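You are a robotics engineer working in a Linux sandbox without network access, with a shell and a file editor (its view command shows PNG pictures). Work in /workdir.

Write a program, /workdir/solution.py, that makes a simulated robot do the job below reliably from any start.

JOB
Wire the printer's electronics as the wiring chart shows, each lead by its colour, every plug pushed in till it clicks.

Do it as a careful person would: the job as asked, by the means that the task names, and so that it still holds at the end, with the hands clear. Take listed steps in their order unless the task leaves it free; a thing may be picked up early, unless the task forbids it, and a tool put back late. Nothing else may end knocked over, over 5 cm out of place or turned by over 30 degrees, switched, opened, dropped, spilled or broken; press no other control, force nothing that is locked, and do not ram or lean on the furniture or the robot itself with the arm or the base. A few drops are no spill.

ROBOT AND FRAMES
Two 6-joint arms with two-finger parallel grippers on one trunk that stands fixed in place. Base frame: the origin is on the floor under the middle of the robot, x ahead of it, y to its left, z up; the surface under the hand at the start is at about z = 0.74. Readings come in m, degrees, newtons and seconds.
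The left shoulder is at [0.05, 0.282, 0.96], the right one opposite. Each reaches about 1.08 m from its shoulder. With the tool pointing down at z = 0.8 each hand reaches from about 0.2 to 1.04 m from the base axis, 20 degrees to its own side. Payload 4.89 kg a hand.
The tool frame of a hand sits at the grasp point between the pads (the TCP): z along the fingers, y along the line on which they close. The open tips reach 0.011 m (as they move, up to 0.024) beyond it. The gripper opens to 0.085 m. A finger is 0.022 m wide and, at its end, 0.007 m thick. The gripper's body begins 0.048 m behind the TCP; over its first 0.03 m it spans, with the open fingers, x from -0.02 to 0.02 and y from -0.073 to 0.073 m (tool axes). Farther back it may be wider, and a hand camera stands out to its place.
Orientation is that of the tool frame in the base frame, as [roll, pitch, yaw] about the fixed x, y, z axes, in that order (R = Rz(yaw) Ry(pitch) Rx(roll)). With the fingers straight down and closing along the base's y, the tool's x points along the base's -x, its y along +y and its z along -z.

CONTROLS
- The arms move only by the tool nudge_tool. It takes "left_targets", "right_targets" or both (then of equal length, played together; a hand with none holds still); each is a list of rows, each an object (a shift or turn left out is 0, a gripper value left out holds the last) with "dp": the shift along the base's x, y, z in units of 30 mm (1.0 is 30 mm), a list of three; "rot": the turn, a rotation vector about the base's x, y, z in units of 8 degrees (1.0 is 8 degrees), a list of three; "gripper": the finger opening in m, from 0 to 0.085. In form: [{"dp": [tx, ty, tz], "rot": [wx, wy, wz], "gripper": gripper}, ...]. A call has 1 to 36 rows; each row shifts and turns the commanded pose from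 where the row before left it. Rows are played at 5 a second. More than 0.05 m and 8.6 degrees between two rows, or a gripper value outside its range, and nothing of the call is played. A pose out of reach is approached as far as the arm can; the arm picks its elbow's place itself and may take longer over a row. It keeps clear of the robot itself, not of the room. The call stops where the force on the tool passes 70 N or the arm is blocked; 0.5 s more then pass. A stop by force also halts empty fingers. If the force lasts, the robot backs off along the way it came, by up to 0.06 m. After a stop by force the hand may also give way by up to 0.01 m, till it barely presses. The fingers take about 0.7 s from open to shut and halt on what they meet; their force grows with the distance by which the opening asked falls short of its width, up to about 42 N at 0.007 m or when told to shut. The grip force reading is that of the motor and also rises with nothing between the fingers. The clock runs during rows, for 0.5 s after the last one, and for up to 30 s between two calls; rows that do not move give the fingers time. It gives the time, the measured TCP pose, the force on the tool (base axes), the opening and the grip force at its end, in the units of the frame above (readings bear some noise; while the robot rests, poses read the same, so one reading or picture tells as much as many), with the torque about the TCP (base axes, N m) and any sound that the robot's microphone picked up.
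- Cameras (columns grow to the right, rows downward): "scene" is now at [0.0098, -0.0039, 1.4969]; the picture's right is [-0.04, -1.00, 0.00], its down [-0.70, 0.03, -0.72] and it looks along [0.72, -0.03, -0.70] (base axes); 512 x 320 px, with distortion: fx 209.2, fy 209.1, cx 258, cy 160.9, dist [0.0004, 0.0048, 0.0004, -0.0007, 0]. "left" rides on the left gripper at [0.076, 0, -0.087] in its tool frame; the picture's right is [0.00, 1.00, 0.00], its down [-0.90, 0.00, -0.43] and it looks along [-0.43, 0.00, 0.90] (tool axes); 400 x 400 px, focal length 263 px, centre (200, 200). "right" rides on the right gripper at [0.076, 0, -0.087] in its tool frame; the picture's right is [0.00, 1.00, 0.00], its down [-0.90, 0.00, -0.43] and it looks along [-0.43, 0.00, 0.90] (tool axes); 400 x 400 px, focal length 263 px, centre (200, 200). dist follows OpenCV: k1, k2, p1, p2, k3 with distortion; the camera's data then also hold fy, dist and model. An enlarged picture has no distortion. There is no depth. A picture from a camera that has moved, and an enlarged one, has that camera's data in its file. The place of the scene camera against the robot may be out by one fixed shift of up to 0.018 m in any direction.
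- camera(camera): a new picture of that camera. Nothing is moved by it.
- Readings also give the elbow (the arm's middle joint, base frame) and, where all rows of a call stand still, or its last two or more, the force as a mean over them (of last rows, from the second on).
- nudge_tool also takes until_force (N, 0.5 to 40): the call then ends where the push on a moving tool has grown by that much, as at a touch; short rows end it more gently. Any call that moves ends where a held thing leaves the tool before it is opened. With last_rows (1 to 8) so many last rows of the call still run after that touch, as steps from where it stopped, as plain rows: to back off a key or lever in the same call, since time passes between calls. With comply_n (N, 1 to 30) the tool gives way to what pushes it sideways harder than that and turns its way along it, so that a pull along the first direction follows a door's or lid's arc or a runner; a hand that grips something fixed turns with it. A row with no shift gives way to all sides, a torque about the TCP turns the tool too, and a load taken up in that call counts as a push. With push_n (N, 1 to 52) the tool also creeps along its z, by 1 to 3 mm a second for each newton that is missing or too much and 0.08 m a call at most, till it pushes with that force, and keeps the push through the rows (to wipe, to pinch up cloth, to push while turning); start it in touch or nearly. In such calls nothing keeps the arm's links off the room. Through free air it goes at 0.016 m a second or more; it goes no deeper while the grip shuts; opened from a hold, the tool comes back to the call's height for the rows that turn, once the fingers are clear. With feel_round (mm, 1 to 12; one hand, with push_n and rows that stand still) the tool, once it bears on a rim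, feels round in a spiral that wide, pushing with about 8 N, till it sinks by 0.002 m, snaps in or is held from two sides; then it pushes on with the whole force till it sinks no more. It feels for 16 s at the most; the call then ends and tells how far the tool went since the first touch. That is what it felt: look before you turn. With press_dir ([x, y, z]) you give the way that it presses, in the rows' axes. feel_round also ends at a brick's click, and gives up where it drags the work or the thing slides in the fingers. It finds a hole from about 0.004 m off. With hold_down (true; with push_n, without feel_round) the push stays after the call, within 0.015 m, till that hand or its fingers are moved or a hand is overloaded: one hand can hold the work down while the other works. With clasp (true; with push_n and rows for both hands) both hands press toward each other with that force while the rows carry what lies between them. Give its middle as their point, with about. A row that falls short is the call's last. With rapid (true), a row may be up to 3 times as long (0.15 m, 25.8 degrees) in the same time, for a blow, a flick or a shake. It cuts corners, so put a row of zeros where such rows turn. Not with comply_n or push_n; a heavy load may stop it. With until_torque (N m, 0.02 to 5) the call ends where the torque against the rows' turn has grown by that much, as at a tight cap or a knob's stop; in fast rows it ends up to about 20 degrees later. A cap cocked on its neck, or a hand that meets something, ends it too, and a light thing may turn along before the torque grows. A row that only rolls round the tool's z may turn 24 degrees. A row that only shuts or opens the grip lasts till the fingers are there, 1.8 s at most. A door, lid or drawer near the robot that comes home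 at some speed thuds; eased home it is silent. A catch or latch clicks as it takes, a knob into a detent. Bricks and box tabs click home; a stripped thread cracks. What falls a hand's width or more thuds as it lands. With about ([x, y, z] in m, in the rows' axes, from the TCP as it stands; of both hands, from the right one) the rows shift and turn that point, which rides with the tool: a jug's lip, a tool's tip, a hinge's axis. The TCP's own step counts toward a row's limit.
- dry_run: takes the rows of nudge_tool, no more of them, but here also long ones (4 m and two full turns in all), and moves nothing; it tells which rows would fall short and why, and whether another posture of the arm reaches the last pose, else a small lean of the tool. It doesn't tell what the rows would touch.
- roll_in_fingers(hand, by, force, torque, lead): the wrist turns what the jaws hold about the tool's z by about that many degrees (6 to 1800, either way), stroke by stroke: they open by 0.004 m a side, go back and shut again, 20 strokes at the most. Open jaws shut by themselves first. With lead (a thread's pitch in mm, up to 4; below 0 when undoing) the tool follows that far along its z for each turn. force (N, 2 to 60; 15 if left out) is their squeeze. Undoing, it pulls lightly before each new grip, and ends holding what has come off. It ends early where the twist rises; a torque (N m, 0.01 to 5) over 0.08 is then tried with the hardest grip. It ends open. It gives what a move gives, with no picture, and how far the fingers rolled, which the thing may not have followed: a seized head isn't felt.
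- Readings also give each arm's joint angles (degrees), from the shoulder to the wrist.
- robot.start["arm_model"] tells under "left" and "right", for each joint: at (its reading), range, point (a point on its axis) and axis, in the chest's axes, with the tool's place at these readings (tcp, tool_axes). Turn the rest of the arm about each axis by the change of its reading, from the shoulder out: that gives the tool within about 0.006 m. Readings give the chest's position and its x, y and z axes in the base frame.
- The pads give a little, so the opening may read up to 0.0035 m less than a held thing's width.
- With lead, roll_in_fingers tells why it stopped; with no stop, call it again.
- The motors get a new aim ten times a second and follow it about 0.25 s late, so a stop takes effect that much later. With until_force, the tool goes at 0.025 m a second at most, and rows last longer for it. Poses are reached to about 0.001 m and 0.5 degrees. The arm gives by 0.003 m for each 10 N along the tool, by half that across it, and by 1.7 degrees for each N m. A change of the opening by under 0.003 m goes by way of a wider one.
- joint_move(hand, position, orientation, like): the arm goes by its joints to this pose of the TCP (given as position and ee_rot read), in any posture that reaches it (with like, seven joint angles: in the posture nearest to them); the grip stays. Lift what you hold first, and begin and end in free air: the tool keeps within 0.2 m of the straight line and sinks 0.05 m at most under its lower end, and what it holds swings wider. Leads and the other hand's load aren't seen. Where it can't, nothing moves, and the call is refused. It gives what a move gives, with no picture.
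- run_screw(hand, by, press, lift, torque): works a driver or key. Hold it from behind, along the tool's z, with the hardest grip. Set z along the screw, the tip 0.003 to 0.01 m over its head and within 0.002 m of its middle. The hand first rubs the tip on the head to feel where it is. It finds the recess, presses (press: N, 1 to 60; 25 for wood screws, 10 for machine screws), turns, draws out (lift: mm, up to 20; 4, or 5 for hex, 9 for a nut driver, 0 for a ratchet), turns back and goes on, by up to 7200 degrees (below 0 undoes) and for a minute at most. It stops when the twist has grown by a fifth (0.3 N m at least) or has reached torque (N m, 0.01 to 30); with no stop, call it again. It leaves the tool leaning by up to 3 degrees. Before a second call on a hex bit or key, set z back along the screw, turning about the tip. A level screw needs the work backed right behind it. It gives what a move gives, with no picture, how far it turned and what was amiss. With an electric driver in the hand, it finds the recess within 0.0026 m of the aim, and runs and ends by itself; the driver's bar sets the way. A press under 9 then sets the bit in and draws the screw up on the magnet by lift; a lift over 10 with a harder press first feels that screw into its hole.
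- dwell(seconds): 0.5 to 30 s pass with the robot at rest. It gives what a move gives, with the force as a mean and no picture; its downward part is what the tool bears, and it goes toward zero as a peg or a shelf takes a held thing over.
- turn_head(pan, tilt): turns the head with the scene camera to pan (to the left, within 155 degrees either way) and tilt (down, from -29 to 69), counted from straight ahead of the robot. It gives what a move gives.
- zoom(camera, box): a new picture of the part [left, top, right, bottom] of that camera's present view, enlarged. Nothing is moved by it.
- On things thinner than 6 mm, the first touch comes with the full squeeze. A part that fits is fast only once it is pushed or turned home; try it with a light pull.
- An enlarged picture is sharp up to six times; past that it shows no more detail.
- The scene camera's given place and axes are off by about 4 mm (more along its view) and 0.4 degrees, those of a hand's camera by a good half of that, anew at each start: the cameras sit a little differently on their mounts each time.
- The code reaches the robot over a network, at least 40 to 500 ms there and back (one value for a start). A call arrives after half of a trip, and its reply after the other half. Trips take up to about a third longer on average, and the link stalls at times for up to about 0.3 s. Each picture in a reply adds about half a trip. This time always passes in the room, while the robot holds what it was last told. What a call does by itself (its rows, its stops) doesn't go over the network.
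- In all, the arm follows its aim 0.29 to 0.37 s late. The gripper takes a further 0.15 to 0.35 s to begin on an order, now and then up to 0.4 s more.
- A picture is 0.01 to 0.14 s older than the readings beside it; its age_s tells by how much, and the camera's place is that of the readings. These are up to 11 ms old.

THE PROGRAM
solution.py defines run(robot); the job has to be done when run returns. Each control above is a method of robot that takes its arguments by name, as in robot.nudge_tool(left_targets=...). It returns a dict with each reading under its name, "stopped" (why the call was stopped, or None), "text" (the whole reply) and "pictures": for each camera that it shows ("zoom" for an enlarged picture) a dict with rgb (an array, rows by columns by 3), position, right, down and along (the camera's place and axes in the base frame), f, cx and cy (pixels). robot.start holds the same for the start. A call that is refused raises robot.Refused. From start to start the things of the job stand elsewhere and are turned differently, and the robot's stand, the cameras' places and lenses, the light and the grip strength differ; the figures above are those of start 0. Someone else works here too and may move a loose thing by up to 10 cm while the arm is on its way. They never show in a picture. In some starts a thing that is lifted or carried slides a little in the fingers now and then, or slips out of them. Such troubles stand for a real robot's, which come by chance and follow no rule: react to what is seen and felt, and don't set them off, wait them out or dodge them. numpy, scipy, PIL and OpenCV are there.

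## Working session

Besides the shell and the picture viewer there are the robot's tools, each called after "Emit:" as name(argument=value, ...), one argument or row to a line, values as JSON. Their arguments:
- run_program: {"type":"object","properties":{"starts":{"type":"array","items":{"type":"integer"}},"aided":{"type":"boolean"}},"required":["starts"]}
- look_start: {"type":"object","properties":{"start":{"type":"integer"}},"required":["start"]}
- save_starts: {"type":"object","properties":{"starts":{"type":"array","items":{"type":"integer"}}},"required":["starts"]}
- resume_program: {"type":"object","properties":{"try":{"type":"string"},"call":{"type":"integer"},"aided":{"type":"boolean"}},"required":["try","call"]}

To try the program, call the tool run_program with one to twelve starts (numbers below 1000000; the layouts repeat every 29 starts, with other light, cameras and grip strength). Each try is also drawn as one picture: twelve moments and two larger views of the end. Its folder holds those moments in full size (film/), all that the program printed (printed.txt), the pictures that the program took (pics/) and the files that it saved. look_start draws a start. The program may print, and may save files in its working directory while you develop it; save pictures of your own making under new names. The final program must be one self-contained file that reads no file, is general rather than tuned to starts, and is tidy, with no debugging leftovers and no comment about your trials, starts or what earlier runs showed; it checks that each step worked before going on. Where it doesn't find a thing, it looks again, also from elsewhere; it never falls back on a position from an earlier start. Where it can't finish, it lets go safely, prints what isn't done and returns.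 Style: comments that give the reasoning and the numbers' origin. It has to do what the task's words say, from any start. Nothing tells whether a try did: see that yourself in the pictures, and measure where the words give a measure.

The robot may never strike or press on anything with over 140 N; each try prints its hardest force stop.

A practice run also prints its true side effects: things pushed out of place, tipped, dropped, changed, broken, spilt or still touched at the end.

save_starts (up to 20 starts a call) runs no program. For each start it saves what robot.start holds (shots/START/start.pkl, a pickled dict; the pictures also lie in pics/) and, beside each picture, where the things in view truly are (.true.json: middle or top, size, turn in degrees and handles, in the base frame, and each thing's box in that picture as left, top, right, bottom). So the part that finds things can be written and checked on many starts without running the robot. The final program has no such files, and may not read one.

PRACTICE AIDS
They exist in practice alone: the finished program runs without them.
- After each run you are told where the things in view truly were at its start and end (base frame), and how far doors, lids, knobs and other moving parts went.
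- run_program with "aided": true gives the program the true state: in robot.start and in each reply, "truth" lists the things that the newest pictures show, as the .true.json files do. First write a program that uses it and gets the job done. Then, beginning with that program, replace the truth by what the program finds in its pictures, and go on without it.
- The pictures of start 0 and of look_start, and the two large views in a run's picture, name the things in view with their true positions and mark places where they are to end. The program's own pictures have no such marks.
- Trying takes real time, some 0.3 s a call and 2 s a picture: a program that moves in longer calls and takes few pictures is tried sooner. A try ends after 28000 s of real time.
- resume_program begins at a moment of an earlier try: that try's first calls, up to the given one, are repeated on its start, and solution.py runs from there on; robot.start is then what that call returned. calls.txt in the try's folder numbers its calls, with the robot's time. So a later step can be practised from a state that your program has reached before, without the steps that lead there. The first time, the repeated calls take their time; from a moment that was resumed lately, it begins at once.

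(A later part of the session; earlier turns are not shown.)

Emit:
run_program(
  starts=[18,30,31,35,37,43,46,48,38,39,32,36],
  aided=true,
)

```text
start 18: the program ran to its end; ended at 689 s after 275 calls; force stops 0; side effects: none; picture: runs/018_start18/film.png
truly, at the start (base frame, m): red lead middle [0.779, -0.209, 0.743]; red plug middle [0.752, -0.097, 0.746], turned 3.0 degrees; red plug middle [0.792, -0.095, 0.746], turned 3.0 degrees; green lead middle [0.779, 0.121, 0.743]; green plug middle [0.782, 0.006, 0.746], turned -169.0 degrees; green plug middle [0.821, 0.014, 0.746], turned -169.0 degrees; blue lead middle [0.828, 0.251, 0.743]; blue plug middle [0.822, 0.17, 0.746], turned 144.0 degrees; blue plug middle [0.855, 0.146, 0.746], turned 144.0 degrees; yellow lead middle [0.827, 0.452, 0.743]; yellow plug middle [0.788, 0.343, 0.746], turned 170.0 degrees; yellow plug middle [0.827, 0.336, 0.746], turned 170.0 degrees; black lead middle [0.663, -0.195, 0.743]; black plug middle [0.625, -0.086, 0.746], turned 9.0 degrees; black plug middle [0.665, -0.08, 0.746], turned 9.0 degrees
truly, at the end (base frame, m): red lead middle [0.782, 0.116, 0.761]; red plug middle [0.862, 0.2, 0.784], turned -90.0 degrees; red plug middle [0.862, 0.03, 0.784], turned -90.0 degrees; green lead middle [0.775, 0.202, 0.762]; green plug middle [0.862, 0.07, 0.784], turned -90.0 degrees; green plug middle [0.862, 0.33, 0.784], turned -90.0 degrees; blue lead middle [0.758, -0.094, 0.761]; blue plug middle [0.862, -0.05, 0.784], turned 90.0 degrees; blue plug middle [0.862, -0.14, 0.784], turned -90.0 degrees; yellow lead middle [0.784, -0.109, 0.76]; yellow plug middle [0.863, -0.01, 0.784], turned -90.0 degrees; yellow plug middle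 [0.863, -0.225, 0.783], turned -90.0 degrees; black lead middle [0.776, 0.178, 0.765]; black plug middle [0.863, 0.11, 0.784], turned -90.0 degrees; black plug middle [0.863, 0.265, 0.784], turned -90.0 degrees
All ten plugs have clicked in.

start 30: the program ran to its end; ended at 648 s after 266 calls; force stops 0; side effects: none; picture: runs/018_start30/film.png
truly, at the start (base frame, m): red lead middle [0.824, -0.159, 0.743]; red plug middle [0.817, -0.044, 0.746], turned -7.0 degrees; red plug middle [0.857, -0.049, 0.746], turned -7.0 degrees; green lead middle [0.686, 0.089, 0.743]; green plug middle [0.657, -0.021, 0.746], turned 175.0 degrees; green plug middle [0.697, -0.025, 0.746], turned 175.0 degrees; blue lead middle [0.789, 0.15, 0.743]; blue plug middle [0.748, 0.043, 0.746], turned 169.0 degrees; blue plug middle [0.787, 0.036, 0.746], turned 169.0 degrees; yellow lead middle [0.561, 0.197, 0.743]; yellow plug middle [0.592, 0.085, 0.746], turned -154.0 degrees; yellow plug middle [0.628, 0.102, 0.746], turned -154.0 degrees; black lead middle [0.668, -0.273, 0.743]; black plug middle [0.679, -0.158, 0.746], turned -15.0 degrees; black plug middle [0.717, -0.169, 0.746], turned -15.0 degrees
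truly, at the end (base frame, m): red lead middle [0.758, 0.066, 0.762]; red plug middle [0.862, 0.15, 0.784], turned -90.0 degrees; red plug middle [0.862, -0.02, 0.784], turned -90.0 degrees; green lead middle [0.793, 0.154, 0.762]; green plug middle [0.862, 0.28, 0.784], turned -90.0 degrees; green plug middle [0.862, 0.02, 0.784], turned -90.0 degrees; blue lead middle [0.76, -0.133, 0.775]; blue plug middle [0.862, -0.1, 0.784], turned -90.0 degrees; blue plug middle [0.862, -0.19, 0.784], turned -90.0 degrees; yellow lead middle [0.766, -0.169, 0.761]; yellow plug middle [0.863, -0.275, 0.784], turned -90.0 degrees; yellow plug middle [0.864, -0.06, 0.784], turned -90.0 degrees; black lead middle [0.757, 0.139, 0.761]; black plug middle [0.863, 0.215, 0.784], turned -90.0 degrees; black plug middle [0.863, 0.06, 0.784], turned -90.0 degrees
All ten plugs have clicked in.

start 31: the program ran to its end; ended at 599 s after 245 calls; force stops 0; side effects: none; picture: runs/018_start31/film.png
truly, at the start (base frame, m): red lead middle [0.786, -0.164, 0.743]; red plug middle [0.739, -0.06, 0.746], turned 17.0 degrees; red plug middle [0.777, -0.049, 0.746], turned 17.0 degrees; green lead middle [0.614, 0.127, 0.743]; green plug middle [0.603, 0.013, 0.746], turned -176.0 degrees; green plug middle [0.643, 0.016, 0.746], turned -175.0 degrees; blue lead middle [0.647, 0.164, 0.743]; blue plug middle [0.694, 0.06, 0.746], turned -147.0 degrees; blue plug middle [0.726, 0.082, 0.746], turned -145.0 degrees; yellow lead middle [0.513, 0.222, 0.743]; yellow plug middle [0.533, 0.107, 0.746], turned -160.0 degrees; yellow plug middle [0.571, 0.121, 0.746], turned -160.0 degrees; black lead middle [0.594, -0.279, 0.743]; black plug middle [0.638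, -0.172, 0.746], turned -33.0 degrees; black plug middle [0.672, -0.194, 0.746], turned -33.0 degrees
truly, at the end (base frame, m): red lead middle [0.708, 0.117, 0.762]; red plug middle [0.812, 0.2, 0.784], turned -90.0 degrees; red plug middle [0.812, 0.03, 0.784], turned -90.0 degrees; green lead middle [0.742, 0.203, 0.761]; green plug middle [0.812, 0.33, 0.784], turned -90.0 degrees; green plug middle [0.812, 0.07, 0.784], turned -90.0 degrees; blue lead middle [0.704, -0.098, 0.76]; blue plug middle [0.812, -0.14, 0.784], turned -90.0 degrees; blue plug middle [0.812, -0.05, 0.784], turned -90.0 degrees; yellow lead middle [0.714, -0.116, 0.766]; yellow plug middle [0.813, -0.225, 0.784], turned -90.0 degrees; yellow plug middle [0.814, -0.01, 0.784], turned -90.0 degrees; black lead middle [0.713, 0.197, 0.774]; black plug middle [0.813, 0.11, 0.784], turned -90.0 degrees; black plug middle [0.813, 0.265, 0.784], turned -90.0 degrees
All ten plugs have clicked in.

start 35: the program ran to its end; ended at 667 s after 289 calls; force stops 0; side effects: none; picture: runs/018_start35/film.png
truly, at the start (base frame, m): red lead middle [0.752, -0.08, 0.743]; red plug middle [0.723, 0.026, 0.746], turned 16.0 degrees; red plug middle [0.761, 0.037, 0.746], turned 16.0 degrees; green lead middle [0.593, 0.143, 0.744]; green plug middle [0.565, 0.035, 0.746], turned 176.0 degrees; green plug middle [0.604, 0.026, 0.746], turned 176.0 degrees; blue lead middle [0.703, 0.236, 0.743]; blue plug middle [0.723, 0.123, 0.746], turned -160.0 degrees; blue plug middle [0.761, 0.137, 0.746], turned -160.0 degrees; yellow lead middle [0.544, 0.187, 0.744]; yellow plug middle [0.476, 0.091, 0.746], turned 154.0 degrees; yellow plug middle [0.513, 0.077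, 0.746], turned 156.0 degrees; black lead middle [0.463, -0.191, 0.743]; black plug middle [0.483, -0.077, 0.746], turned -20.0 degrees; black plug middle [0.521, -0.091, 0.746], turned -20.0 degrees
truly, at the end (base frame, m): red lead middle [0.66, 0.116, 0.76]; red plug middle [0.762, 0.2, 0.784], turned -90.0 degrees; red plug middle [0.762, 0.03, 0.785], turned -90.0 degrees; green lead middle [0.679, 0.199, 0.769]; green plug middle [0.762, 0.07, 0.784], turned 90.0 degrees; green plug middle [0.762, 0.33, 0.784], turned 90.0 degrees; blue lead middle [0.654, -0.103, 0.77]; blue plug middle [0.762, -0.05, 0.784], turned -90.0 degrees; blue plug middle [0.762, -0.14, 0.784], turned 90.0 degrees; yellow lead middle [0.666, -0.117, 0.759]; yellow plug middle [0.763, -0.225, 0.784], turned -90.0 degrees; yellow plug middle [0.763, -0.01, 0.784], turned -90.0 degrees; black lead middle [0.66, 0.185, 0.773]; black plug middle [0.763, 0.11, 0.784], turned -90.0 degrees; black plug middle [0.763, 0.265, 0.784], turned -90.0 degrees
All ten plugs have clicked in.

start 37: the program ran to its end; ended at 701 s after 304 calls; force stops 0; side effects: none; picture: runs/018_start37/film.png
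truly, at the start (base frame, m): red lead middle [0.768, -0.111, 0.743]; red plug middle [0.782, 0.003, 0.746], turned -17.0 degrees; red plug middle [0.82, -0.009, 0.746], turned -17.0 degrees; green lead middle [0.682, 0.152, 0.743]; green plug middle [0.648, 0.085, 0.746], turned 164.0 degrees; green plug middle [0.687, 0.074, 0.746], turned 164.0 degrees; blue lead middle [0.852, 0.253, 0.743]; blue plug middle [0.823, 0.147, 0.746], turned 164.0 degrees; blue plug middle [0.862, 0.137, 0.746], turned 164.0 degrees; yellow lead middle [0.718, 0.322, 0.743]; yellow plug middle [0.675, 0.214, 0.746], turned 168.0 degrees; yellow plug middle [0.714, 0.206, 0.746], turned 168.0 degrees; black lead middle [0.617, -0.141, 0.743]; black plug middle [0.608, -0.026, 0.746], turned -5.0 degrees; black plug middle [0.648, -0.03, 0.746], turned -5.0 degrees
truly, at the end (base frame, m): red lead middle [0.759, 0.165, 0.761]; red plug middle [0.862, 0.25, 0.784], turned -90.0 degrees; red plug middle [0.862, 0.08, 0.784], turned -90.0 degrees; green lead middle [0.801, 0.253, 0.759]; green plug middle [0.862, 0.38, 0.784], turned -90.0 degrees; green plug middle [0.862, 0.12, 0.784], turned -90.0 degrees; blue lead middle [0.766, -0.068, 0.773]; blue plug middle [0.862, 0.0, 0.784], turned -90.0 degrees; blue plug middle [0.862, -0.09, 0.784], turned -90.0 degrees; yellow lead middle [0.772, -0.067, 0.77]; yellow plug middle [0.864, 0.04, 0.784], turned -90.0 degrees; yellow plug middle [0.863, -0.175, 0.784], turned -90.0 degrees; black lead middle [0.789, 0.206, 0.766]; black plug middle [0.863, 0.16, 0.784], turned -90.0 degrees; black plug middle [0.863, 0.315, 0.784], turned -90.0 degrees
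All ten plugs have clicked in.

start 43: the program ran to its end; ended at 706 s after 284 calls; force stops 0; side effects: none; picture: runs/018_start43/film.png
truly, at the start (base frame, m): red lead middle [0.725, -0.032, 0.743]; red plug middle [0.718, 0.083, 0.746], turned -7.0 degrees; red plug middle [0.758, 0.078, 0.746], turned -7.0 degrees; green lead middle [0.618, 0.212, 0.743]; green plug middle [0.592, 0.102, 0.746], turned 174.0 degrees; green plug middle [0.632, 0.095, 0.746], turned 178.0 degrees; blue lead middle [0.682, 0.308, 0.743]; blue plug middle [0.741, 0.211, 0.746], turned -142.0 degrees; blue plug middle [0.756, 0.224, 0.746], turned -145.0 degrees; yellow lead middle [0.654, 0.457, 0.743]; yellow plug middle [0.693, 0.348, 0.746], turned -151.0 degrees; yellow plug middle [0.727, 0.367, 0.746], turned -151.0 degrees; black lead middle [0.595, -0.157, 0.743]; black plug middle [0.589, -0.042, 0.746], turned -7.0 degrees; black plug middle [0.629, -0.047, 0.746], turned -7.0 degrees
truly, at the end (base frame, m): red lead middle [0.708, 0.164, 0.76]; red plug middle [0.812, 0.25, 0.784], turned -90.0 degrees; red plug middle [0.812, 0.08, 0.784], turned -90.0 degrees; green lead middle [0.723, 0.25, 0.764]; green plug middle [0.812, 0.12, 0.784], turned -90.0 degrees; green plug middle [0.812, 0.38, 0.784], turned -90.0 degrees; blue lead middle [0.71, -0.037, 0.775]; blue plug middle [0.812, 0.0, 0.785], turned -90.0 degrees; blue plug middle [0.812, -0.09, 0.784], turned -90.0 degrees; yellow lead middle [0.734, -0.069, 0.768]; yellow plug middle [0.813, 0.04, 0.784], turned -90.0 degrees; yellow plug middle [0.813, -0.175, 0.784], turned -90.0 degrees; black lead middle [0.707, 0.24, 0.762]; black plug middle [0.813, 0.315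, 0.784], turned -90.0 degrees; black plug middle [0.813, 0.16, 0.784], turned -90.0 degrees
All ten plugs have clicked in.

start 46: the program ran to its end; ended at 755 s after 268 calls; force stops 0; side effects: none; picture: runs/018_start46/film.png
truly, at the start (base frame, m): red lead middle [0.755, -0.036, 0.743]; red plug middle [0.723, 0.063, 0.746], turned 28.0 degrees; red plug middle [0.758, 0.082, 0.746], turned 28.0 degrees; green lead middle [0.626, 0.085, 0.743]; green plug middle [0.551, -0.001, 0.746], turned 149.0 degrees; green plug middle [0.585, -0.022, 0.746], turned 149.0 degrees; blue lead middle [0.724, 0.28, 0.743]; blue plug middle [0.689, 0.173, 0.746], turned 174.0 degrees; blue plug middle [0.725, 0.165, 0.746], turned 170.0 degrees; yellow lead middle [0.631, 0.434, 0.743]; yellow plug middle [0.589, 0.326, 0.746], turned 169.0 degrees; yellow plug middle [0.628, 0.318, 0.746], turned 169.0 degrees; black lead middle [0.645, -0.332, 0.743]; black plug middle [0.681, -0.222, 0.746], turned -28.0 degrees; black plug middle [0.716, -0.241, 0.746], turned -28.0 degrees
truly, at the end (base frame, m): red lead middle [0.661, 0.178, 0.76]; red plug middle [0.762, 0.25, 0.784], turned -90.0 degrees; red plug middle [0.762, 0.08, 0.784], turned -90.0 degrees; green lead middle [0.687, 0.253, 0.766]; green plug middle [0.762, 0.38, 0.784], turned -90.0 degrees; green plug middle [0.762, 0.12, 0.784], turned -90.0 degrees; blue lead middle [0.653, -0.049, 0.762]; blue plug middle [0.762, -0.09, 0.784], turned -90.0 degrees; blue plug middle [0.762, 0.0, 0.784], turned -90.0 degrees; yellow lead middle [0.665, -0.067, 0.762]; yellow plug middle [0.763, -0.176, 0.784], turned -90.0 degrees; yellow plug middle [0.764, 0.04, 0.784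], turned -90.0 degrees; black lead middle [0.673, 0.242, 0.766]; black plug middle [0.763, 0.16, 0.784], turned -90.0 degrees; black plug middle [0.763, 0.315, 0.784], turned -89.0 degrees
All ten plugs have clicked in.

start 48: the program ran to its end; ended at 653 s after 283 calls; force stops 0; side effects: none; picture: runs/018_start48/film.png
truly, at the start (base frame, m): red lead middle [0.738, -0.028, 0.743]; red plug middle [0.773, 0.082, 0.746], turned -33.0 degrees; red plug middle [0.807, 0.06, 0.746], turned -33.0 degrees; green lead middle [0.738, 0.119, 0.743]; green plug middle [0.683, 0.018, 0.746], turned 161.0 degrees; green plug middle [0.721, 0.005, 0.746], turned 161.0 degrees; blue lead middle [0.825, 0.282, 0.743]; blue plug middle [0.79, 0.173, 0.746], turned 172.0 degrees; blue plug middle [0.829, 0.168, 0.746], turned 172.0 degrees; yellow lead middle [0.738, 0.377, 0.743]; yellow plug middle [0.664, 0.288, 0.746], turned 150.0 degrees; yellow plug middle [0.698, 0.268, 0.746], turned 150.0 degrees; black lead middle [0.697, -0.178, 0.743]; black plug middle [0.624, -0.089, 0.746], turned 29.0 degrees; black plug middle [0.659, -0.07, 0.746], turned 29.0 degrees
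truly, at the end (base frame, m): red lead middle [0.761, 0.157, 0.759]; red plug middle [0.862, 0.25, 0.784], turned -90.0 degrees; red plug middle [0.862, 0.08, 0.784], turned -90.0 degrees; green lead middle [0.784, 0.247, 0.764]; green plug middle [0.862, 0.38, 0.784], turned -90.0 degrees; green plug middle [0.862, 0.12, 0.784], turned -90.0 degrees; blue lead middle [0.754, -0.052, 0.771]; blue plug middle [0.862, 0.0, 0.784], turned -90.0 degrees; blue plug middle [0.862, -0.09, 0.784], turned 90.0 degrees; yellow lead middle [0.765, -0.066, 0.761]; yellow plug middle [0.863, -0.175, 0.784], turned -90.0 degrees; yellow plug middle [0.864, 0.04, 0.784], turned -90.0 degrees; black lead middle [0.756, 0.239, 0.761]; black plug middle [0.862, 0.315, 0.783], turned -90.0 degrees; black plug middle [0.863, 0.16, 0.784], turned -90.0 degrees
All ten plugs have clicked in.

start 38: the program ran to its end; ended at 699 s after 296 calls; force stops 0; side effects: none; picture: runs/018_start38/film.png
truly, at the start (base frame, m): red lead middle [0.761, -0.212, 0.743]; red plug middle [0.756, -0.098, 0.746], turned -7.0 degrees; red plug middle [0.796, -0.103, 0.746], turned -7.0 degrees; green lead middle [0.644, -0.025, 0.743]; green plug middle [0.622, -0.138, 0.746], turned 179.0 degrees; green plug middle [0.662, -0.139, 0.746], turned 179.0 degrees; blue lead middle [0.794, 0.228, 0.743]; blue plug middle [0.759, 0.12, 0.746], turned 170.0 degrees; blue plug middle [0.799, 0.113, 0.746], turned 170.0 degrees; yellow lead middle [0.662, 0.339, 0.743]; yellow plug middle [0.629, 0.228, 0.746], turned 173.0 degrees; yellow plug middle [0.668, 0.223, 0.746], turned 173.0 degrees; black lead middle [0.552, -0.238, 0.743]; black plug middle [0.521, -0.127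, 0.746], turned 5.0 degrees; black plug middle [0.561, -0.123, 0.746], turned 5.0 degrees
truly, at the end (base frame, m): red lead middle [0.731, 0.075, 0.761]; red plug middle [0.812, -0.02, 0.784], turned -90.0 degrees; red plug middle [0.812, 0.15, 0.784], turned -90.0 degrees; green lead middle [0.724, 0.15, 0.762]; green plug middle [0.812, 0.02, 0.784], turned -90.0 degrees; green plug middle [0.812, 0.28, 0.784], turned -90.0 degrees; blue lead middle [0.703, -0.15, 0.761]; blue plug middle [0.812, -0.19, 0.784], turned -90.0 degrees; blue plug middle [0.812, -0.1, 0.783], turned -90.0 degrees; yellow lead middle [0.744, -0.172, 0.769]; yellow plug middle [0.813, -0.275, 0.784], turned -90.0 degrees; yellow plug middle [0.813, -0.06, 0.783], turned -90.0 degrees; black lead middle [0.709, 0.136, 0.771]; black plug middle [0.812, 0.06, 0.783], turned -90.0 degrees; black plug middle [0.812, 0.215, 0.783], turned -90.0 degrees
All ten plugs have clicked in.

start 39: the program ran to its end; ended at 696 s after 290 calls; force stops 0; side effects: none; picture: runs/018_start39/film.png
truly, at the start (base frame, m): red lead middle [0.8, -0.061, 0.743]; red plug middle [0.771, 0.047, 0.746], turned 12.0 degrees; red plug middle [0.81, 0.055, 0.746], turned 12.0 degrees; green lead middle [0.696, 0.231, 0.743]; green plug middle [0.691, 0.117, 0.746], turned -172.0 degrees; green plug middle [0.731, 0.122, 0.746], turned -172.0 degrees; blue lead middle [0.8, 0.345, 0.743]; blue plug middle [0.762, 0.244, 0.746], turned 156.0 degrees; blue plug middle [0.798, 0.228, 0.746], turned 156.0 degrees; yellow lead middle [0.558, 0.322, 0.743]; yellow plug middle [0.512, 0.215, 0.746], turned 167.0 degrees; yellow plug middle [0.551, 0.206, 0.746], turned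 167.0 degrees; black lead middle [0.814, -0.279, 0.743]; black plug middle [0.726, -0.203, 0.746], turned 39.0 degrees; black plug middle [0.757, -0.178, 0.746], turned 39.0 degrees
truly, at the end (base frame, m): red lead middle [0.743, 0.207, 0.765]; red plug middle [0.812, 0.13, 0.785], turned -90.0 degrees; red plug middle [0.812, 0.3, 0.784], turned -90.0 degrees; green lead middle [0.726, 0.303, 0.761]; green plug middle [0.812, 0.17, 0.784], turned -90.0 degrees; green plug middle [0.812, 0.43, 0.784], turned -90.0 degrees; blue lead middle [0.705, -0.007, 0.76]; blue plug middle [0.812, -0.04, 0.784], turned -90.0 degrees; blue plug middle [0.812, 0.05, 0.784], turned -90.0 degrees; yellow lead middle [0.714, -0.019, 0.764]; yellow plug middle [0.813, -0.125, 0.783], turned -90.0 degrees; yellow plug middle [0.814, 0.09, 0.784], turned -90.0 degrees; black lead middle [0.707, 0.289, 0.761]; black plug middle [0.813, 0.365, 0.783], turned -89.0 degrees; black plug middle [0.813, 0.21, 0.784], turned -90.0 degrees
All ten plugs have clicked in.

start 32: the program ran to its end; ended at 1396 s after 470 calls; force stops 0; side effects: none; picture: runs/018_start32/film.png
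truly, at the start (base frame, m): red lead middle [0.737, -0.103, 0.744]; red plug middle [0.762, 0.002, 0.746], turned -27.0 degrees; red plug middle [0.803, -0.002, 0.746], turned -26.0 degrees; green lead middle [0.56, 0.088, 0.743]; green plug middle [0.608, -0.016, 0.746], turned -145.0 degrees; green plug middle [0.641, 0.006, 0.746], turned -145.0 degrees; blue lead middle [0.794, 0.269, 0.743]; blue plug middle [0.754, 0.165, 0.746], turned 162.0 degrees; blue plug middle [0.792, 0.153, 0.746], turned 162.0 degrees; yellow lead middle [0.587, 0.354, 0.743]; yellow plug middle [0.601, 0.239, 0.746], turned -163.0 degrees; yellow plug middle [0.639, 0.251, 0.746], turned -163.0 degrees; black lead middle [0.697, -0.218, 0.743]; black plug middle [0.623, -0.125, 0.746], turned 27.0 degrees; black plug middle [0.666, -0.111, 0.747], turned 31.0 degrees
truly, at the end (base frame, m): red lead middle [0.561, 0.032, 0.755]; red plug middle [0.668, -0.003, 0.748], turned -174.0 degrees; red plug middle [0.663, -0.016, 0.748], turned -34.0 degrees; green lead middle [0.774, 0.216, 0.761]; green plug middle [0.812, 0.33, 0.784], turned -90.0 degrees; green plug middle [0.812, 0.07, 0.784], turned -90.0 degrees; blue lead middle [0.704, -0.105, 0.762]; blue plug middle [0.812, -0.14, 0.784], turned -90.0 degrees; blue plug middle [0.812, -0.05, 0.784], turned -90.0 degrees; yellow lead middle [0.715, -0.118, 0.762]; yellow plug middle [0.813, -0.225, 0.784], turned -90.0 degrees; yellow plug middle [0.814, -0.01, 0.784], turned -90.0 degrees; black lead middle [0.709, 0.192, 0.767]
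Not done: red lead to X, red lead to X MOTOR.

start 36: the program ran to its end; ended at 632 s after 255 calls; force stops 0; side effects: none; picture: runs/018_start36/film.png
truly, at the start (base frame, m): red lead middle [0.718, -0.226, 0.743]; red plug middle [0.691, -0.114, 0.746], turned 3.0 degrees; red plug middle [0.731, -0.112, 0.746], turned 3.0 degrees; green lead middle [0.546, 0.034, 0.743]; green plug middle [0.582, -0.075, 0.746], turned -152.0 degrees; green plug middle [0.617, -0.056, 0.746], turned -152.0 degrees; blue lead middle [0.742, 0.106, 0.743]; blue plug middle [0.713, -0.005, 0.746], turned 175.0 degrees; blue plug middle [0.753, -0.008, 0.746], turned 175.0 degrees; yellow lead middle [0.607, 0.264, 0.743]; yellow plug middle [0.581, 0.151, 0.746], turned 177.0 degrees; yellow plug middle [0.62, 0.149, 0.746], turned 177.0 degrees; black lead middle [0.672, -0.368, 0.743]; black plug middle [0.585, -0.293, 0.746], turned 39.0 degrees; black plug middle [0.616, -0.268, 0.746], turned 39.0 degrees; wiring chart middle [1.022, -0.117, 0.873], turned -89.0 degrees
truly, at the end (base frame, m): red lead middle [0.664, 0.019, 0.774]; red plug middle [0.762, -0.07, 0.784], turned -90.0 degrees; red plug middle [0.762, 0.1, 0.785], turned -90.0 degrees; green lead middle [0.692, 0.102, 0.762]; green plug middle [0.762, 0.23, 0.784], turned -90.0 degrees; green plug middle [0.762, -0.03, 0.784], turned -90.0 degrees; blue lead middle [0.666, -0.193, 0.764]; blue plug middle [0.762, -0.24, 0.784], turned -90.0 degrees; blue plug middle [0.762, -0.15, 0.784], turned -90.0 degrees; yellow lead middle [0.69, -0.219, 0.772]; yellow plug middle [0.763, -0.325, 0.784], turned -90.0 degrees; yellow plug middle [0.763, -0.11, 0.784], turned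 -90.0 degrees; black lead middle [0.657, 0.088, 0.762]; black plug middle [0.763, 0.165, 0.784], turned -90.0 degrees; black plug middle [0.763, 0.01, 0.784], turned -90.0 degrees
All ten plugs have clicked in.
```

```bash
cd /workdir/dev; ./show.sh -q ../runs/018_start{18,30,31,35,37,43,46,48,38,39,36} | cut -c1-200; ./show.sh ../runs/018_start32 | cut -c1-220
```

```text
== ../runs/018_start18
#63 insert red r20 X held(0.4 0.2 -0.4 t94)
#85 insert red l20 X MOTOR (p0 r-8) held(-0.5 0.3 1.2 t90)
#122 insert yellow r10 EXTRUDER held(0.5 0.5 -1.2 t93)
#140 insert yellow r20 EXT (p-5 r-2)
#176 insert blue r20 Z (p9 r-2)
#216 insert green l20 Y held(-0.2 -0.1 1.2 t90)
#255 insert black l0 HEAT e-3.6/0.37
 steps 13 t 688.4
== ../runs/018_start30
 steps 13 t 647.5
== ../runs/018_start31
 steps 11 t 598.6
== ../runs/018_start35
#113 insert yellow r10 EXT (p-7 r-2) w16.6
#132 insert yellow r20 EXTRUDER (p-7 r-2)
#250 insert black l20 RELAY err(0.7 1.3 0. p0)
 steps 15 t 667.1
== ../runs/018_start37
#74 insert blue r20 Z e-1.8/0.26 e-1.4/0.69 p3.4! felt [0.0060 0.0138 -0.0036 | -1.6 -0.1 0.9] False -> slid
#100 insert blue r20 Z (p1 r-25) held(-0.2 -0.5 1.4 t88)
#134 insert yellow r20 EXTRUDER -> out of reach
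#156 insert green l20 Y -> blocked
#280 insert black l10 HEAT -> out of reach
 steps 17 t 701.2
== ../runs/018_start43
#26 clear blue l20  -> blocked
#104 insert red l20 X MOTOR held(-0.4 0.3 -0.8 t94)
#231 insert blue r20 Z held(-0.2 -0.2 -0. t85)
 steps 15 t 705.8
== ../runs/018_start46
#131 insert yellow l20 EXTRUDER err(-0.7 1.1 0. p0)
#192 insert blue l20 Z MOTOR err(-0.7 0.3 1. p4)
#249 insert black l20 RELAY e-4.0/0.23
 steps 13 t 753.0
== ../runs/018_start48
#91 insert red l20 X held(0.8 0.5 -0.8 t94)
#246 insert black l20 RELAY held(0.7 0.3 -1.7 t91)
 steps 14 t 653.1
== ../runs/018_start38
#99 insert yellow l20 EXT held(0.7 -0.1 -0.2 t94)
#173 insert green l20 Y MOTOR held(-0. -0.4 -1.5 t101) e-1.8/0.01 held(-0.5 -0.5 -1.3 t101) e-2.0/0.0 -> slid
#233 insert blue r20 Z e-1.4/0.11 held(0.4 -0.2 -1.5 t93) e-1.2/0.92
 steps 14 t 698.3
== ../runs/018_start39
#96 insert red l20 X MOTOR err(0.6 1.4 0. p0)
#128 insert red l20 X p-6.6! felt [0.0012 0.0004 0.0024 | 0.2 -2.5 0.9] True
#238 insert black l10 RELAY held(0.2 -0.5 -2. t91)
#262 insert black l20 HEAT err(0.7 0.1 -0. p4)
 PRESS X True []
 steps 14 t 695.6
== ../runs/018_start36
#191 insert red r20 X MOTOR p-7.6! felt [-0.0000 -0.0003 0.0021 | -0.1 -3.2 -0.5] True
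 PRESS X MOTOR True []
 steps 12 t 631.6
== ../runs/018_start32
#26 clear blue l20 
#44 clear yellow l20 
#62 insert green l20 Y
#82 tow green l0 
#93 insert green l20 Y MOTOR
#115 insert black l10 HEAT
#135 insert black l20 RELAY held(0. -0.5 -1.4 t90)
#152 tow red l0  -> moved
#157 tow red l0  -> out of reach
#161 tow red l0  -> moved
#166 tow red l0 
#179 tow red l0  -> moved
#184 insert yellow r20 EXTRUDER
#203 insert yellow r20 EXT
#221 insert blue l20 Z MOTOR
#245 insert blue r20 Z
#267 tow red l0  -> moved
#272 tow red l0  -> moved
#277 tow red l0  -> moved
#282 insert red l20 X (p3 r-85) err(2.1 1.5 -0.1 p4) -> blocked
#292 tow red l0  -> moved
#297 tow red l0  -> moved
#302 tow red l0  -> moved
#307 tow red l0  -> moved
#312 tow red l0  -> moved
#317 tow red l0  -> moved
#322 tow red l0  -> moved
#327 insert red r20 X MOTOR (p2 r-88) err(2. 1.2 -0.1 p2) -> blocked
#337 tow red l0  -> moved
#342 tow red l0  -> moved
#347 tow red l0  -> moved
#352 insert red l30 X (p3 r-85) err(3. 1.7 -0.4 p3) -> blocked
#362 tow red l0  -> moved
#367 tow red l0  -> moved
#372 insert red l10 X (p3 r-85) err(1.5 1.3 -0. p3) -> blocked
#382 tow red l0  -> moved
#387 tow red l0  -> moved
#392 tow red l0  -> moved
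#397 tow red l0  -> moved
#402 tow red l0  -> moved
#407 tow red l0  -> moved
#412 insert red r20 X MOTOR (p3 r-86) err(1.9 1.3 -0.5 p3) -> blocked
#422 tow red l0  -> moved
#427 tow red l0  -> moved
#432 tow red l0  -> moved
#437 tow red l0  -> moved
#442 insert red l0 X (p3 r-87) err(1.1 1.7 -0.1 p3) -> blocked
#452 tow red l0  -> moved
#457 tow red l0  -> moved
#462 insert red r30 X (p2 r-87) err(2.7 1.4 -0.5 p3) -> blocked
 steps 50 t 1396.1
```

```bash
cd /workdir/dev; wc -l p*.py; cat p1_base.py
```

```text
  322 p1_base.py
  157 p2_board.py
  355 p3_leads.py
  409 p4_plan.py
  343 p5_act.py
 1586 total
from dataclasses import dataclass
from functools import cache

import cv2
import numpy as np
from scipy import ndimage
from scipy.optimize import least_squares
from scipy.spatial.transform import Rotation
import pickle, time  #DBG
np.set_printoptions(precision=4, suppress=True, linewidth=200)  #DBG
LOG = None  #DBG
def log(*a):  #DBG
    global LOG  #DBG
    if LOG is None: LOG = open("log.txt", "w")  #DBG
    print(*a, file=LOG); LOG.flush()  #DBG
def keep(name, obj):  #DBG
    pickle.dump(obj, open(name + ".pkl", "wb"))  #DBG

TABLE = 0.74
HANDS = ("left", "right")
CAMERAS = ("scene", *HANDS)
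SIDE = {"left": 1, "right": -1}
OTHER = {"left": "right", "right": "left"}
UP = np.array([0.0, 0.0, 1.0])

# The board's frame: origin in the mouth of the controller's middle socket, x into the
# sockets, y to the left.  Its dimensions were triangulated with the hand cameras.
MOUTH_HEIGHT = 0.044
SOCKET_Y = {"Y MOTOR": 0.300, "RELAY": 0.235, "X MOTOR": 0.170, "HEAT": 0.080, "Y": 0.040,
            "X": 0.0, "EXT": -0.040, "Z": -0.080, "Z MOTOR": -0.170, "EXTRUDER": -0.255}
WHITE_SOCKETS = ("Y MOTOR", "X MOTOR", "Y", "X", "Z", "Z MOTOR")
# The chart's rows from the top; which colour of lead joins each pair is read from it.
CHART_ROWS = (("X", "X MOTOR"), ("Y", "Y MOTOR"), ("Z", "Z MOTOR"), ("EXT", "EXTRUDER"), ("HEAT", "RELAY"))
COLOURS = ("red", "green", "blue", "yellow", "black")


# ---------------------------------------------------------------- geometry

def frame(yaw, pitch=0.0, roll=0.0):
    """Axes that point along yaw, nose up by pitch, rolled about their own x."""
    turns = np.radians([yaw, pitch, roll])
    (cy, cp, cr), (sy, sp, sr) = np.cos(turns), np.sin(turns)
    level = np.array([[cy * cp, -sy, -cy * sp], [sy * cp, cy, -sy * sp], [sp, 0, cp]])
    return level @ np.array([[1, 0, 0], [0, cr, -sr], [0, sr, cr]])


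def angles(axes):
    """The yaw, pitch and roll from which frame() builds these axes."""
    return np.degrees([np.arctan2(axes[1, 0], axes[0, 0]), np.arcsin(np.clip(axes[2, 0], -1, 1)),
                       np.arctan2(axes[2, 1], axes[2, 2])])


def heading(direction):
    return np.degrees(np.arctan2(direction[1], direction[0]))


def wrap(degrees):
    return (degrees + 180.0) % 360.0 - 180.0


class Pose:
    """A place and axes in the base frame; a * b is the pose b given in a's axes."""

    def __init__(self, place, axes=None):
        self.place = np.array(place, float)
        self.axes = np.eye(3) if axes is None else axes

    def __mul__(self, other):
        return Pose(self.at(other.place), self.axes @ other.axes)

    def inverse(self):
        return Pose(-self.place @ self.axes, self.axes.T)

    def at(self, points):
        return self.place + np.asarray(points, float) @ self.axes.T

    def local(self, points):
        return (np.asarray(points, float) - self.place) @ self.axes

    def shifted(self, by):
        return Pose(self.place + by, self.axes)

    @property
    def yaw(self):
        return angles(self.axes)[0]
    def __repr__(self):  #DBG
        return "[%.4f %.4f %.4f | %.1f %.1f %.1f]" % (*self.place, *angles(self.axes))  #DBG


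# A hand's Pose has x forward (away from its camera), z up the fingers and y on the closing
# line, so that frame(0) is "fingers down, camera towards the robot".
TOOL_AXES = np.diag([-1.0, 1.0, -1.0])


# ---------------------------------------------------------------- pictures

class View:
    """A picture with its camera's pose (x right, y down, z along the view)."""

    def __init__(self, picture):
        self.rgb = picture["rgb"]
        self.given = Pose(picture["position"],
                          np.array([picture["right"], picture["down"], picture["along"]]).T)
        self.pose = self.given
        self.f = picture["f"]
        self.free_rows = len(self.rgb)  # Rows above the camera's own fingers.
        # The given centre counts from the pixels' corner, OpenCV from their middle.
        self.centre = np.array([picture["cx"], picture["cy"]]) - 0.5

    def correct(self, error):
        """Applies a camera's mounting error: a shift (m) and a turn (rad) in its own axes."""
        self.pose = self.given * Pose(error[:3], Rotation.from_rotvec(error[3:]).as_matrix())
        return self

    def project(self, points):
        q = self.pose.local(points)
        return self.centre + self.f * q[..., :2] / np.maximum(q[..., 2:], 1e-3)

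    def shows(self, points, margin=0):
        uv = self.project(points)
        return np.all((uv >= margin) & (uv < np.array(self.rgb.shape[1::-1]) - 1 - margin), -1)

    def box_round(self, points):
        """The zoom box that holds these points, at most six times enlarged."""
        size = np.array(self.rgb.shape[1::-1], float)
        uv = np.clip(self.project(points), 0, size)
        half = size / 2 * np.clip((np.ptp(uv, axis=0) / size).max(), 1 / 6, 1)
        middle = np.clip((uv.min(0) + uv.max(0)) / 2, half, size - half)
        return [int(round(v)) for v in (*(middle - half), *(middle + half))]

    def flatten(self, origin, column_step, row_step, size, image=None):
        """The picture laid on a plane: pixel (c, r) shows origin + c * column_step + r * row_step."""
        lens = np.array([[self.f, 0, self.centre[0]], [0, self.f, self.centre[1]], [0, 0, 1]])
        plane = np.array([column_step, row_step, origin - self.pose.place]).T
        return cv2.warpPerspective(self.rgb if image is None else image,
                                   lens @ self.pose.axes.T @ plane, size,
                                   flags=cv2.INTER_LINEAR | cv2.WARP_INVERSE_MAP)


def tint(rgb):
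    """Log red/green, log blue/green and log brightness: light and colour cast only add to these."""
    logs = np.log(np.asarray(rgb, np.float32) + 4)
    return np.stack([logs[..., 0] - logs[..., 1], logs[..., 2] - logs[..., 1], logs.mean(-1)], -1)


def box_corners(low, high):
    return np.array([[x, y, z] for x in (low[0], high[0]) for y in (low[1], high[1])
                     for z in (low[2], high[2])])


# ---------------------------------------------------------------- the robot

# From the hand's TCP: its camera, and its fingertips at openings up to 0.03 m.
CAMERA_PLACE = np.array([-0.0757, 0.0, 0.0870])
FINGERTIP = 0.0242
FIRST_JOINT = {hand: np.array([0.06, 0.42 * SIDE[hand], 0.96]) for hand in HANDS}
REST = {"dp": [0, 0, 0]}


def arm_posture(hand, pose):
    """How far the arm is stretched (1 = straight), the last joint's angle and the forearm's end.

    The lengths are those of robot.start["arm_model"]."""
    wrist = pose.at([0, 0, 0.142]) - FIRST_JOINT[hand]
    bearing = np.arctan2(wrist[1], wrist[0]) + SIDE[hand] * np.arcsin(
        min(1.0, 0.134 / np.hypot(wrist[0], wrist[1])))
    across = np.array([-np.sin(bearing), np.cos(bearing), 0])
    link = np.cross(across, pose.axes[:, 2])
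    link /= np.linalg.norm(link)
    span = wrist + 0.1 * (pose.axes[:, 2] - link)
    span -= (span @ across) * across
    last_joint = np.degrees(np.arctan2(-link @ pose.axes[:, 1], link @ pose.axes[:, 0]))
    return np.linalg.norm(span) / 0.817, last_joint, FIRST_JOINT[hand] + span


def way_between(hand, begin, goal, step):
    """Poses on the straight line to the goal, at most step (m) and 8 degrees apart."""
    first = angles(begin.axes)
    change = wrap(angles(goal.axes) - first)
    # The last joint ends at 175 degrees either way, so it may have to go the long way round.
    joint_change = arm_posture(hand, goal)[1] - arm_posture(hand, begin)[1]
    change[0] += 360 * round((joint_change - change[0]) / 360)
    shift = goal.place - begin.place
    turn = np.hypot(abs(change[0]) + abs(change[2]) / 2, np.hypot(change[1], change[2]))
    count = max(1, int(np.ceil(max(np.linalg.norm(shift) / step, turn / 8))))
    return [Pose(begin.place + shift * part, frame(*(first + change * part)))
            for part in np.arange(1, count + 1) / count]


def row_between(begin, goal, gain=1.0):
    """The row for nudge_tool, whose units are 30 mm and 8 degrees."""
    turn = Rotation.from_matrix(goal.axes @ begin.axes.T).as_rotvec(degrees=True)
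    return {"dp": list(gain * (goal.place - begin.place) / 0.03), "rot": list(gain * turn / 8)}


class Robot:
    """The robot's controls in terms of poses, with the latest readings."""

    # Out of the scene camera's view and the other arm's way; a wall stands on the left.
    HOME = {"left": Pose([0.46, 0.36, 1.2]), "right": Pose([0.46, -0.46, 1.2])}

    def __init__(self, robot):
        self.robot = robot
        self.readings = dict(robot.start)
        self.sounds = []
        self.wall = np.inf
        self.errors = {camera: np.zeros(6) for camera in CAMERAS}
        self.whole = {camera: View(p) for camera, p in robot.start["pictures"].items()}
        self.mounts = {hand: Pose(CAMERA_PLACE, self.pose(hand).axes.T @ self.whole[hand].given.axes)
                       for hand in HANDS}
        self.offsets = {hand: [self.whole[hand].given.place - self.pose(hand).at(CAMERA_PLACE)] for hand in HANDS}
        self.count = 0  #DBG

    def pose(self, hand):
        tool = Rotation.from_euler("xyz", self.readings[hand + "_ee_rot"], degrees=True)
        return Pose(self.readings[hand + "_position"], tool.as_matrix() @ TOOL_AXES)

    def opening(self, hand):
        return self.readings[hand + "_opening"]

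    def force(self, hand):
        return np.array(self.readings[hand + "_wrist_force"])

    def reaches(self, hand, pose):
        """Whether an arm gets to a pose, clear of the table, the wall and the other hand at its home."""
        stretch, last_joint, forearm = arm_posture(hand, pose)
        arm = np.concatenate([np.linspace(FIRST_JOINT[hand], forearm, 8), pose.at([[0, 0, 0], [0, 0, 0.24]])])
        apart = np.linalg.norm((arm - self.HOME[OTHER[hand]].place)[:, :2], axis=1).min()
        return (0.35 < stretch < 0.98 and abs(last_joint) < 170 and apart > 0.2
                and forearm[1] < self.wall - 0.07 and forearm[2] > TABLE + 0.1)

    def note(self, reply):
        self.count += 1  #DBG
        self.readings.update(reply)
        self.sounds += [line[6:].strip() for line in reply["text"].splitlines() if line.startswith("heard:")]
        return reply

    def heard(self, sound):
        """Whether the microphone has picked up this sound since it was last asked about."""
        found = any(sound in line for line in self.sounds)
        self.sounds = [line for line in self.sounds if sound not in line]
        return found

    def play(self, hand, rows, **options):
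        """Plays rows, 36 to a call.  Returns why it stopped early, or None."""
        for first in range(0, len(rows), 36):
            try:
                reply = self.note(self.robot.nudge_tool(**{hand + "_targets": rows[first:first + 36]}, **options))
            except self.robot.Refused as refusal:
                log("   REFUSED", refusal)  #DBG
                return str(refusal)
            log("   #%d t=%.1f" % (self.count, reply["t"]), hand, len(rows), self.pose(hand), "F", self.force(hand), "open", self.opening(hand), options or "", [l[:150] for l in reply["text"].split("\n") if not l.startswith(("left_", "right_", "t:", "chest", "head", "left j", "right j"))] or "")  #DBG
            if reply["stopped"]:
                return reply["stopped"]
        return None

    def move(self, hand, *goals, step=0.045, opening=None, **options):
        """Moves through the goal poses on straight lines.  Returns whether it got there."""
        poses = [self.pose(hand)]
        for goal in goals:
            poses += way_between(hand, poses[-1], goal, step)
        rows = [row_between(a, b) for a, b in zip(poses, poses[1:])]
        if opening is not None:
            rows[0]["gripper"] = opening
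        # The row of rest lets the arm, which follows 0.35 s late, stand still before a picture.
        stopped = self.play(hand, rows + [REST], **options)
        return not stopped and np.linalg.norm(goals[-1].place - self.pose(hand).place) < 0.008

    def settle(self, hand, goal, axes=np.eye(3), tolerance=0.0005):
        """Works off what is left of the way to the goal along the given axes (rows).

        The arm follows in steps of about 1 mm, so the later corrections are damped."""
        for gain in (1.0, 0.7, 0.6, 0.6, 0.5):
            now = self.pose(hand)
            turn = Rotation.from_matrix(goal.axes @ now.axes.T).magnitude()
            if np.abs(axes @ (goal.place - now.place)).max() < tolerance and turn < np.radians(0.7):
                break
            self.play(hand, [row_between(now, goal, gain)])

    def grip(self, hand, opening):
        """Sets the fingers and waits for them; they may take 0.75 s to begin."""
        self.play(hand, [{"gripper": opening}, REST, REST])
        return self.opening(hand)

    def picture(self, camera, points, tag=""):
        """An enlarged picture of the part of the camera's view that holds these points."""
        whole = self.whole[camera]
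        if camera != "scene":
            whole.given = self.pose(camera) * self.mounts[camera]
        box = whole.correct(self.errors[camera]).box_round(points)
        reply = self.note(self.robot.zoom(camera=camera, box=box))
        view = View(reply["pictures"]["zoom"])
        if camera != "scene":
            # A hand camera's given place lies a steady millimetre or so off the tool's reading.
            self.offsets[camera].append(view.given.place - whole.given.place)
            view.given = view.given.shifted(-np.median(self.offsets[camera], 0))
            finger = self.pose(camera).at([-0.012, 0, -FINGERTIP - 0.001])
            view.free_rows = max(0, int(view.correct(self.errors[camera]).project(finger)[1]))
        log("   #%d picture" % self.count, camera, tag, box, list(reply) if self.count < 5 else "")  #DBG
        keep("v%04d_%s" % (self.count, tag), dict(picture={**reply["pictures"]["zoom"], "position": view.given.place}, free_rows=view.free_rows, camera=camera, error=self.errors[camera], tool=None if camera == "scene" else (self.pose(camera).place, self.pose(camera).axes), truth=reply.get("truth")))  #DBG
        return view.correct(self.errors[camera])

    def turn_head(self, pan, tilt):
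        self.note(self.robot.turn_head(pan=pan, tilt=tilt))
        self.whole["scene"] = View(self.note(self.robot.camera(camera="scene"))["pictures"]["scene"])

    def aim(self, hand, target, yaw, slope, distance, lead=0.0):
        """The hand pose whose camera sees target from that distance, looking down by slope.

        lead turns the fingers away from the target, so that they cover less of its surroundings."""
        camera = self.mounts[hand]
        camera_slope = np.degrees(np.arcsin(-camera.axes[2, 2]))
        axes = frame(yaw, camera_slope - slope + lead)
        return Pose(target - distance * frame(yaw, -slope)[:, 0] - axes @ camera.place, axes)

    def park(self, hand):
        """Lifts the hand clear of the leads and takes it home; the fingers open wide, so that they take nothing along."""
        now = self.pose(hand)
        if now.place[2] < TABLE + 0.07:
            self.move(hand, now.shifted(0.035 * UP), step=0.02)
        if np.linalg.norm(now.place - self.HOME[hand].place) > 0.05:
            self.move(hand, now.shifted(UP * max(0, TABLE + 0.16 - now.place[2])), self.HOME[hand], opening=0.04)
```

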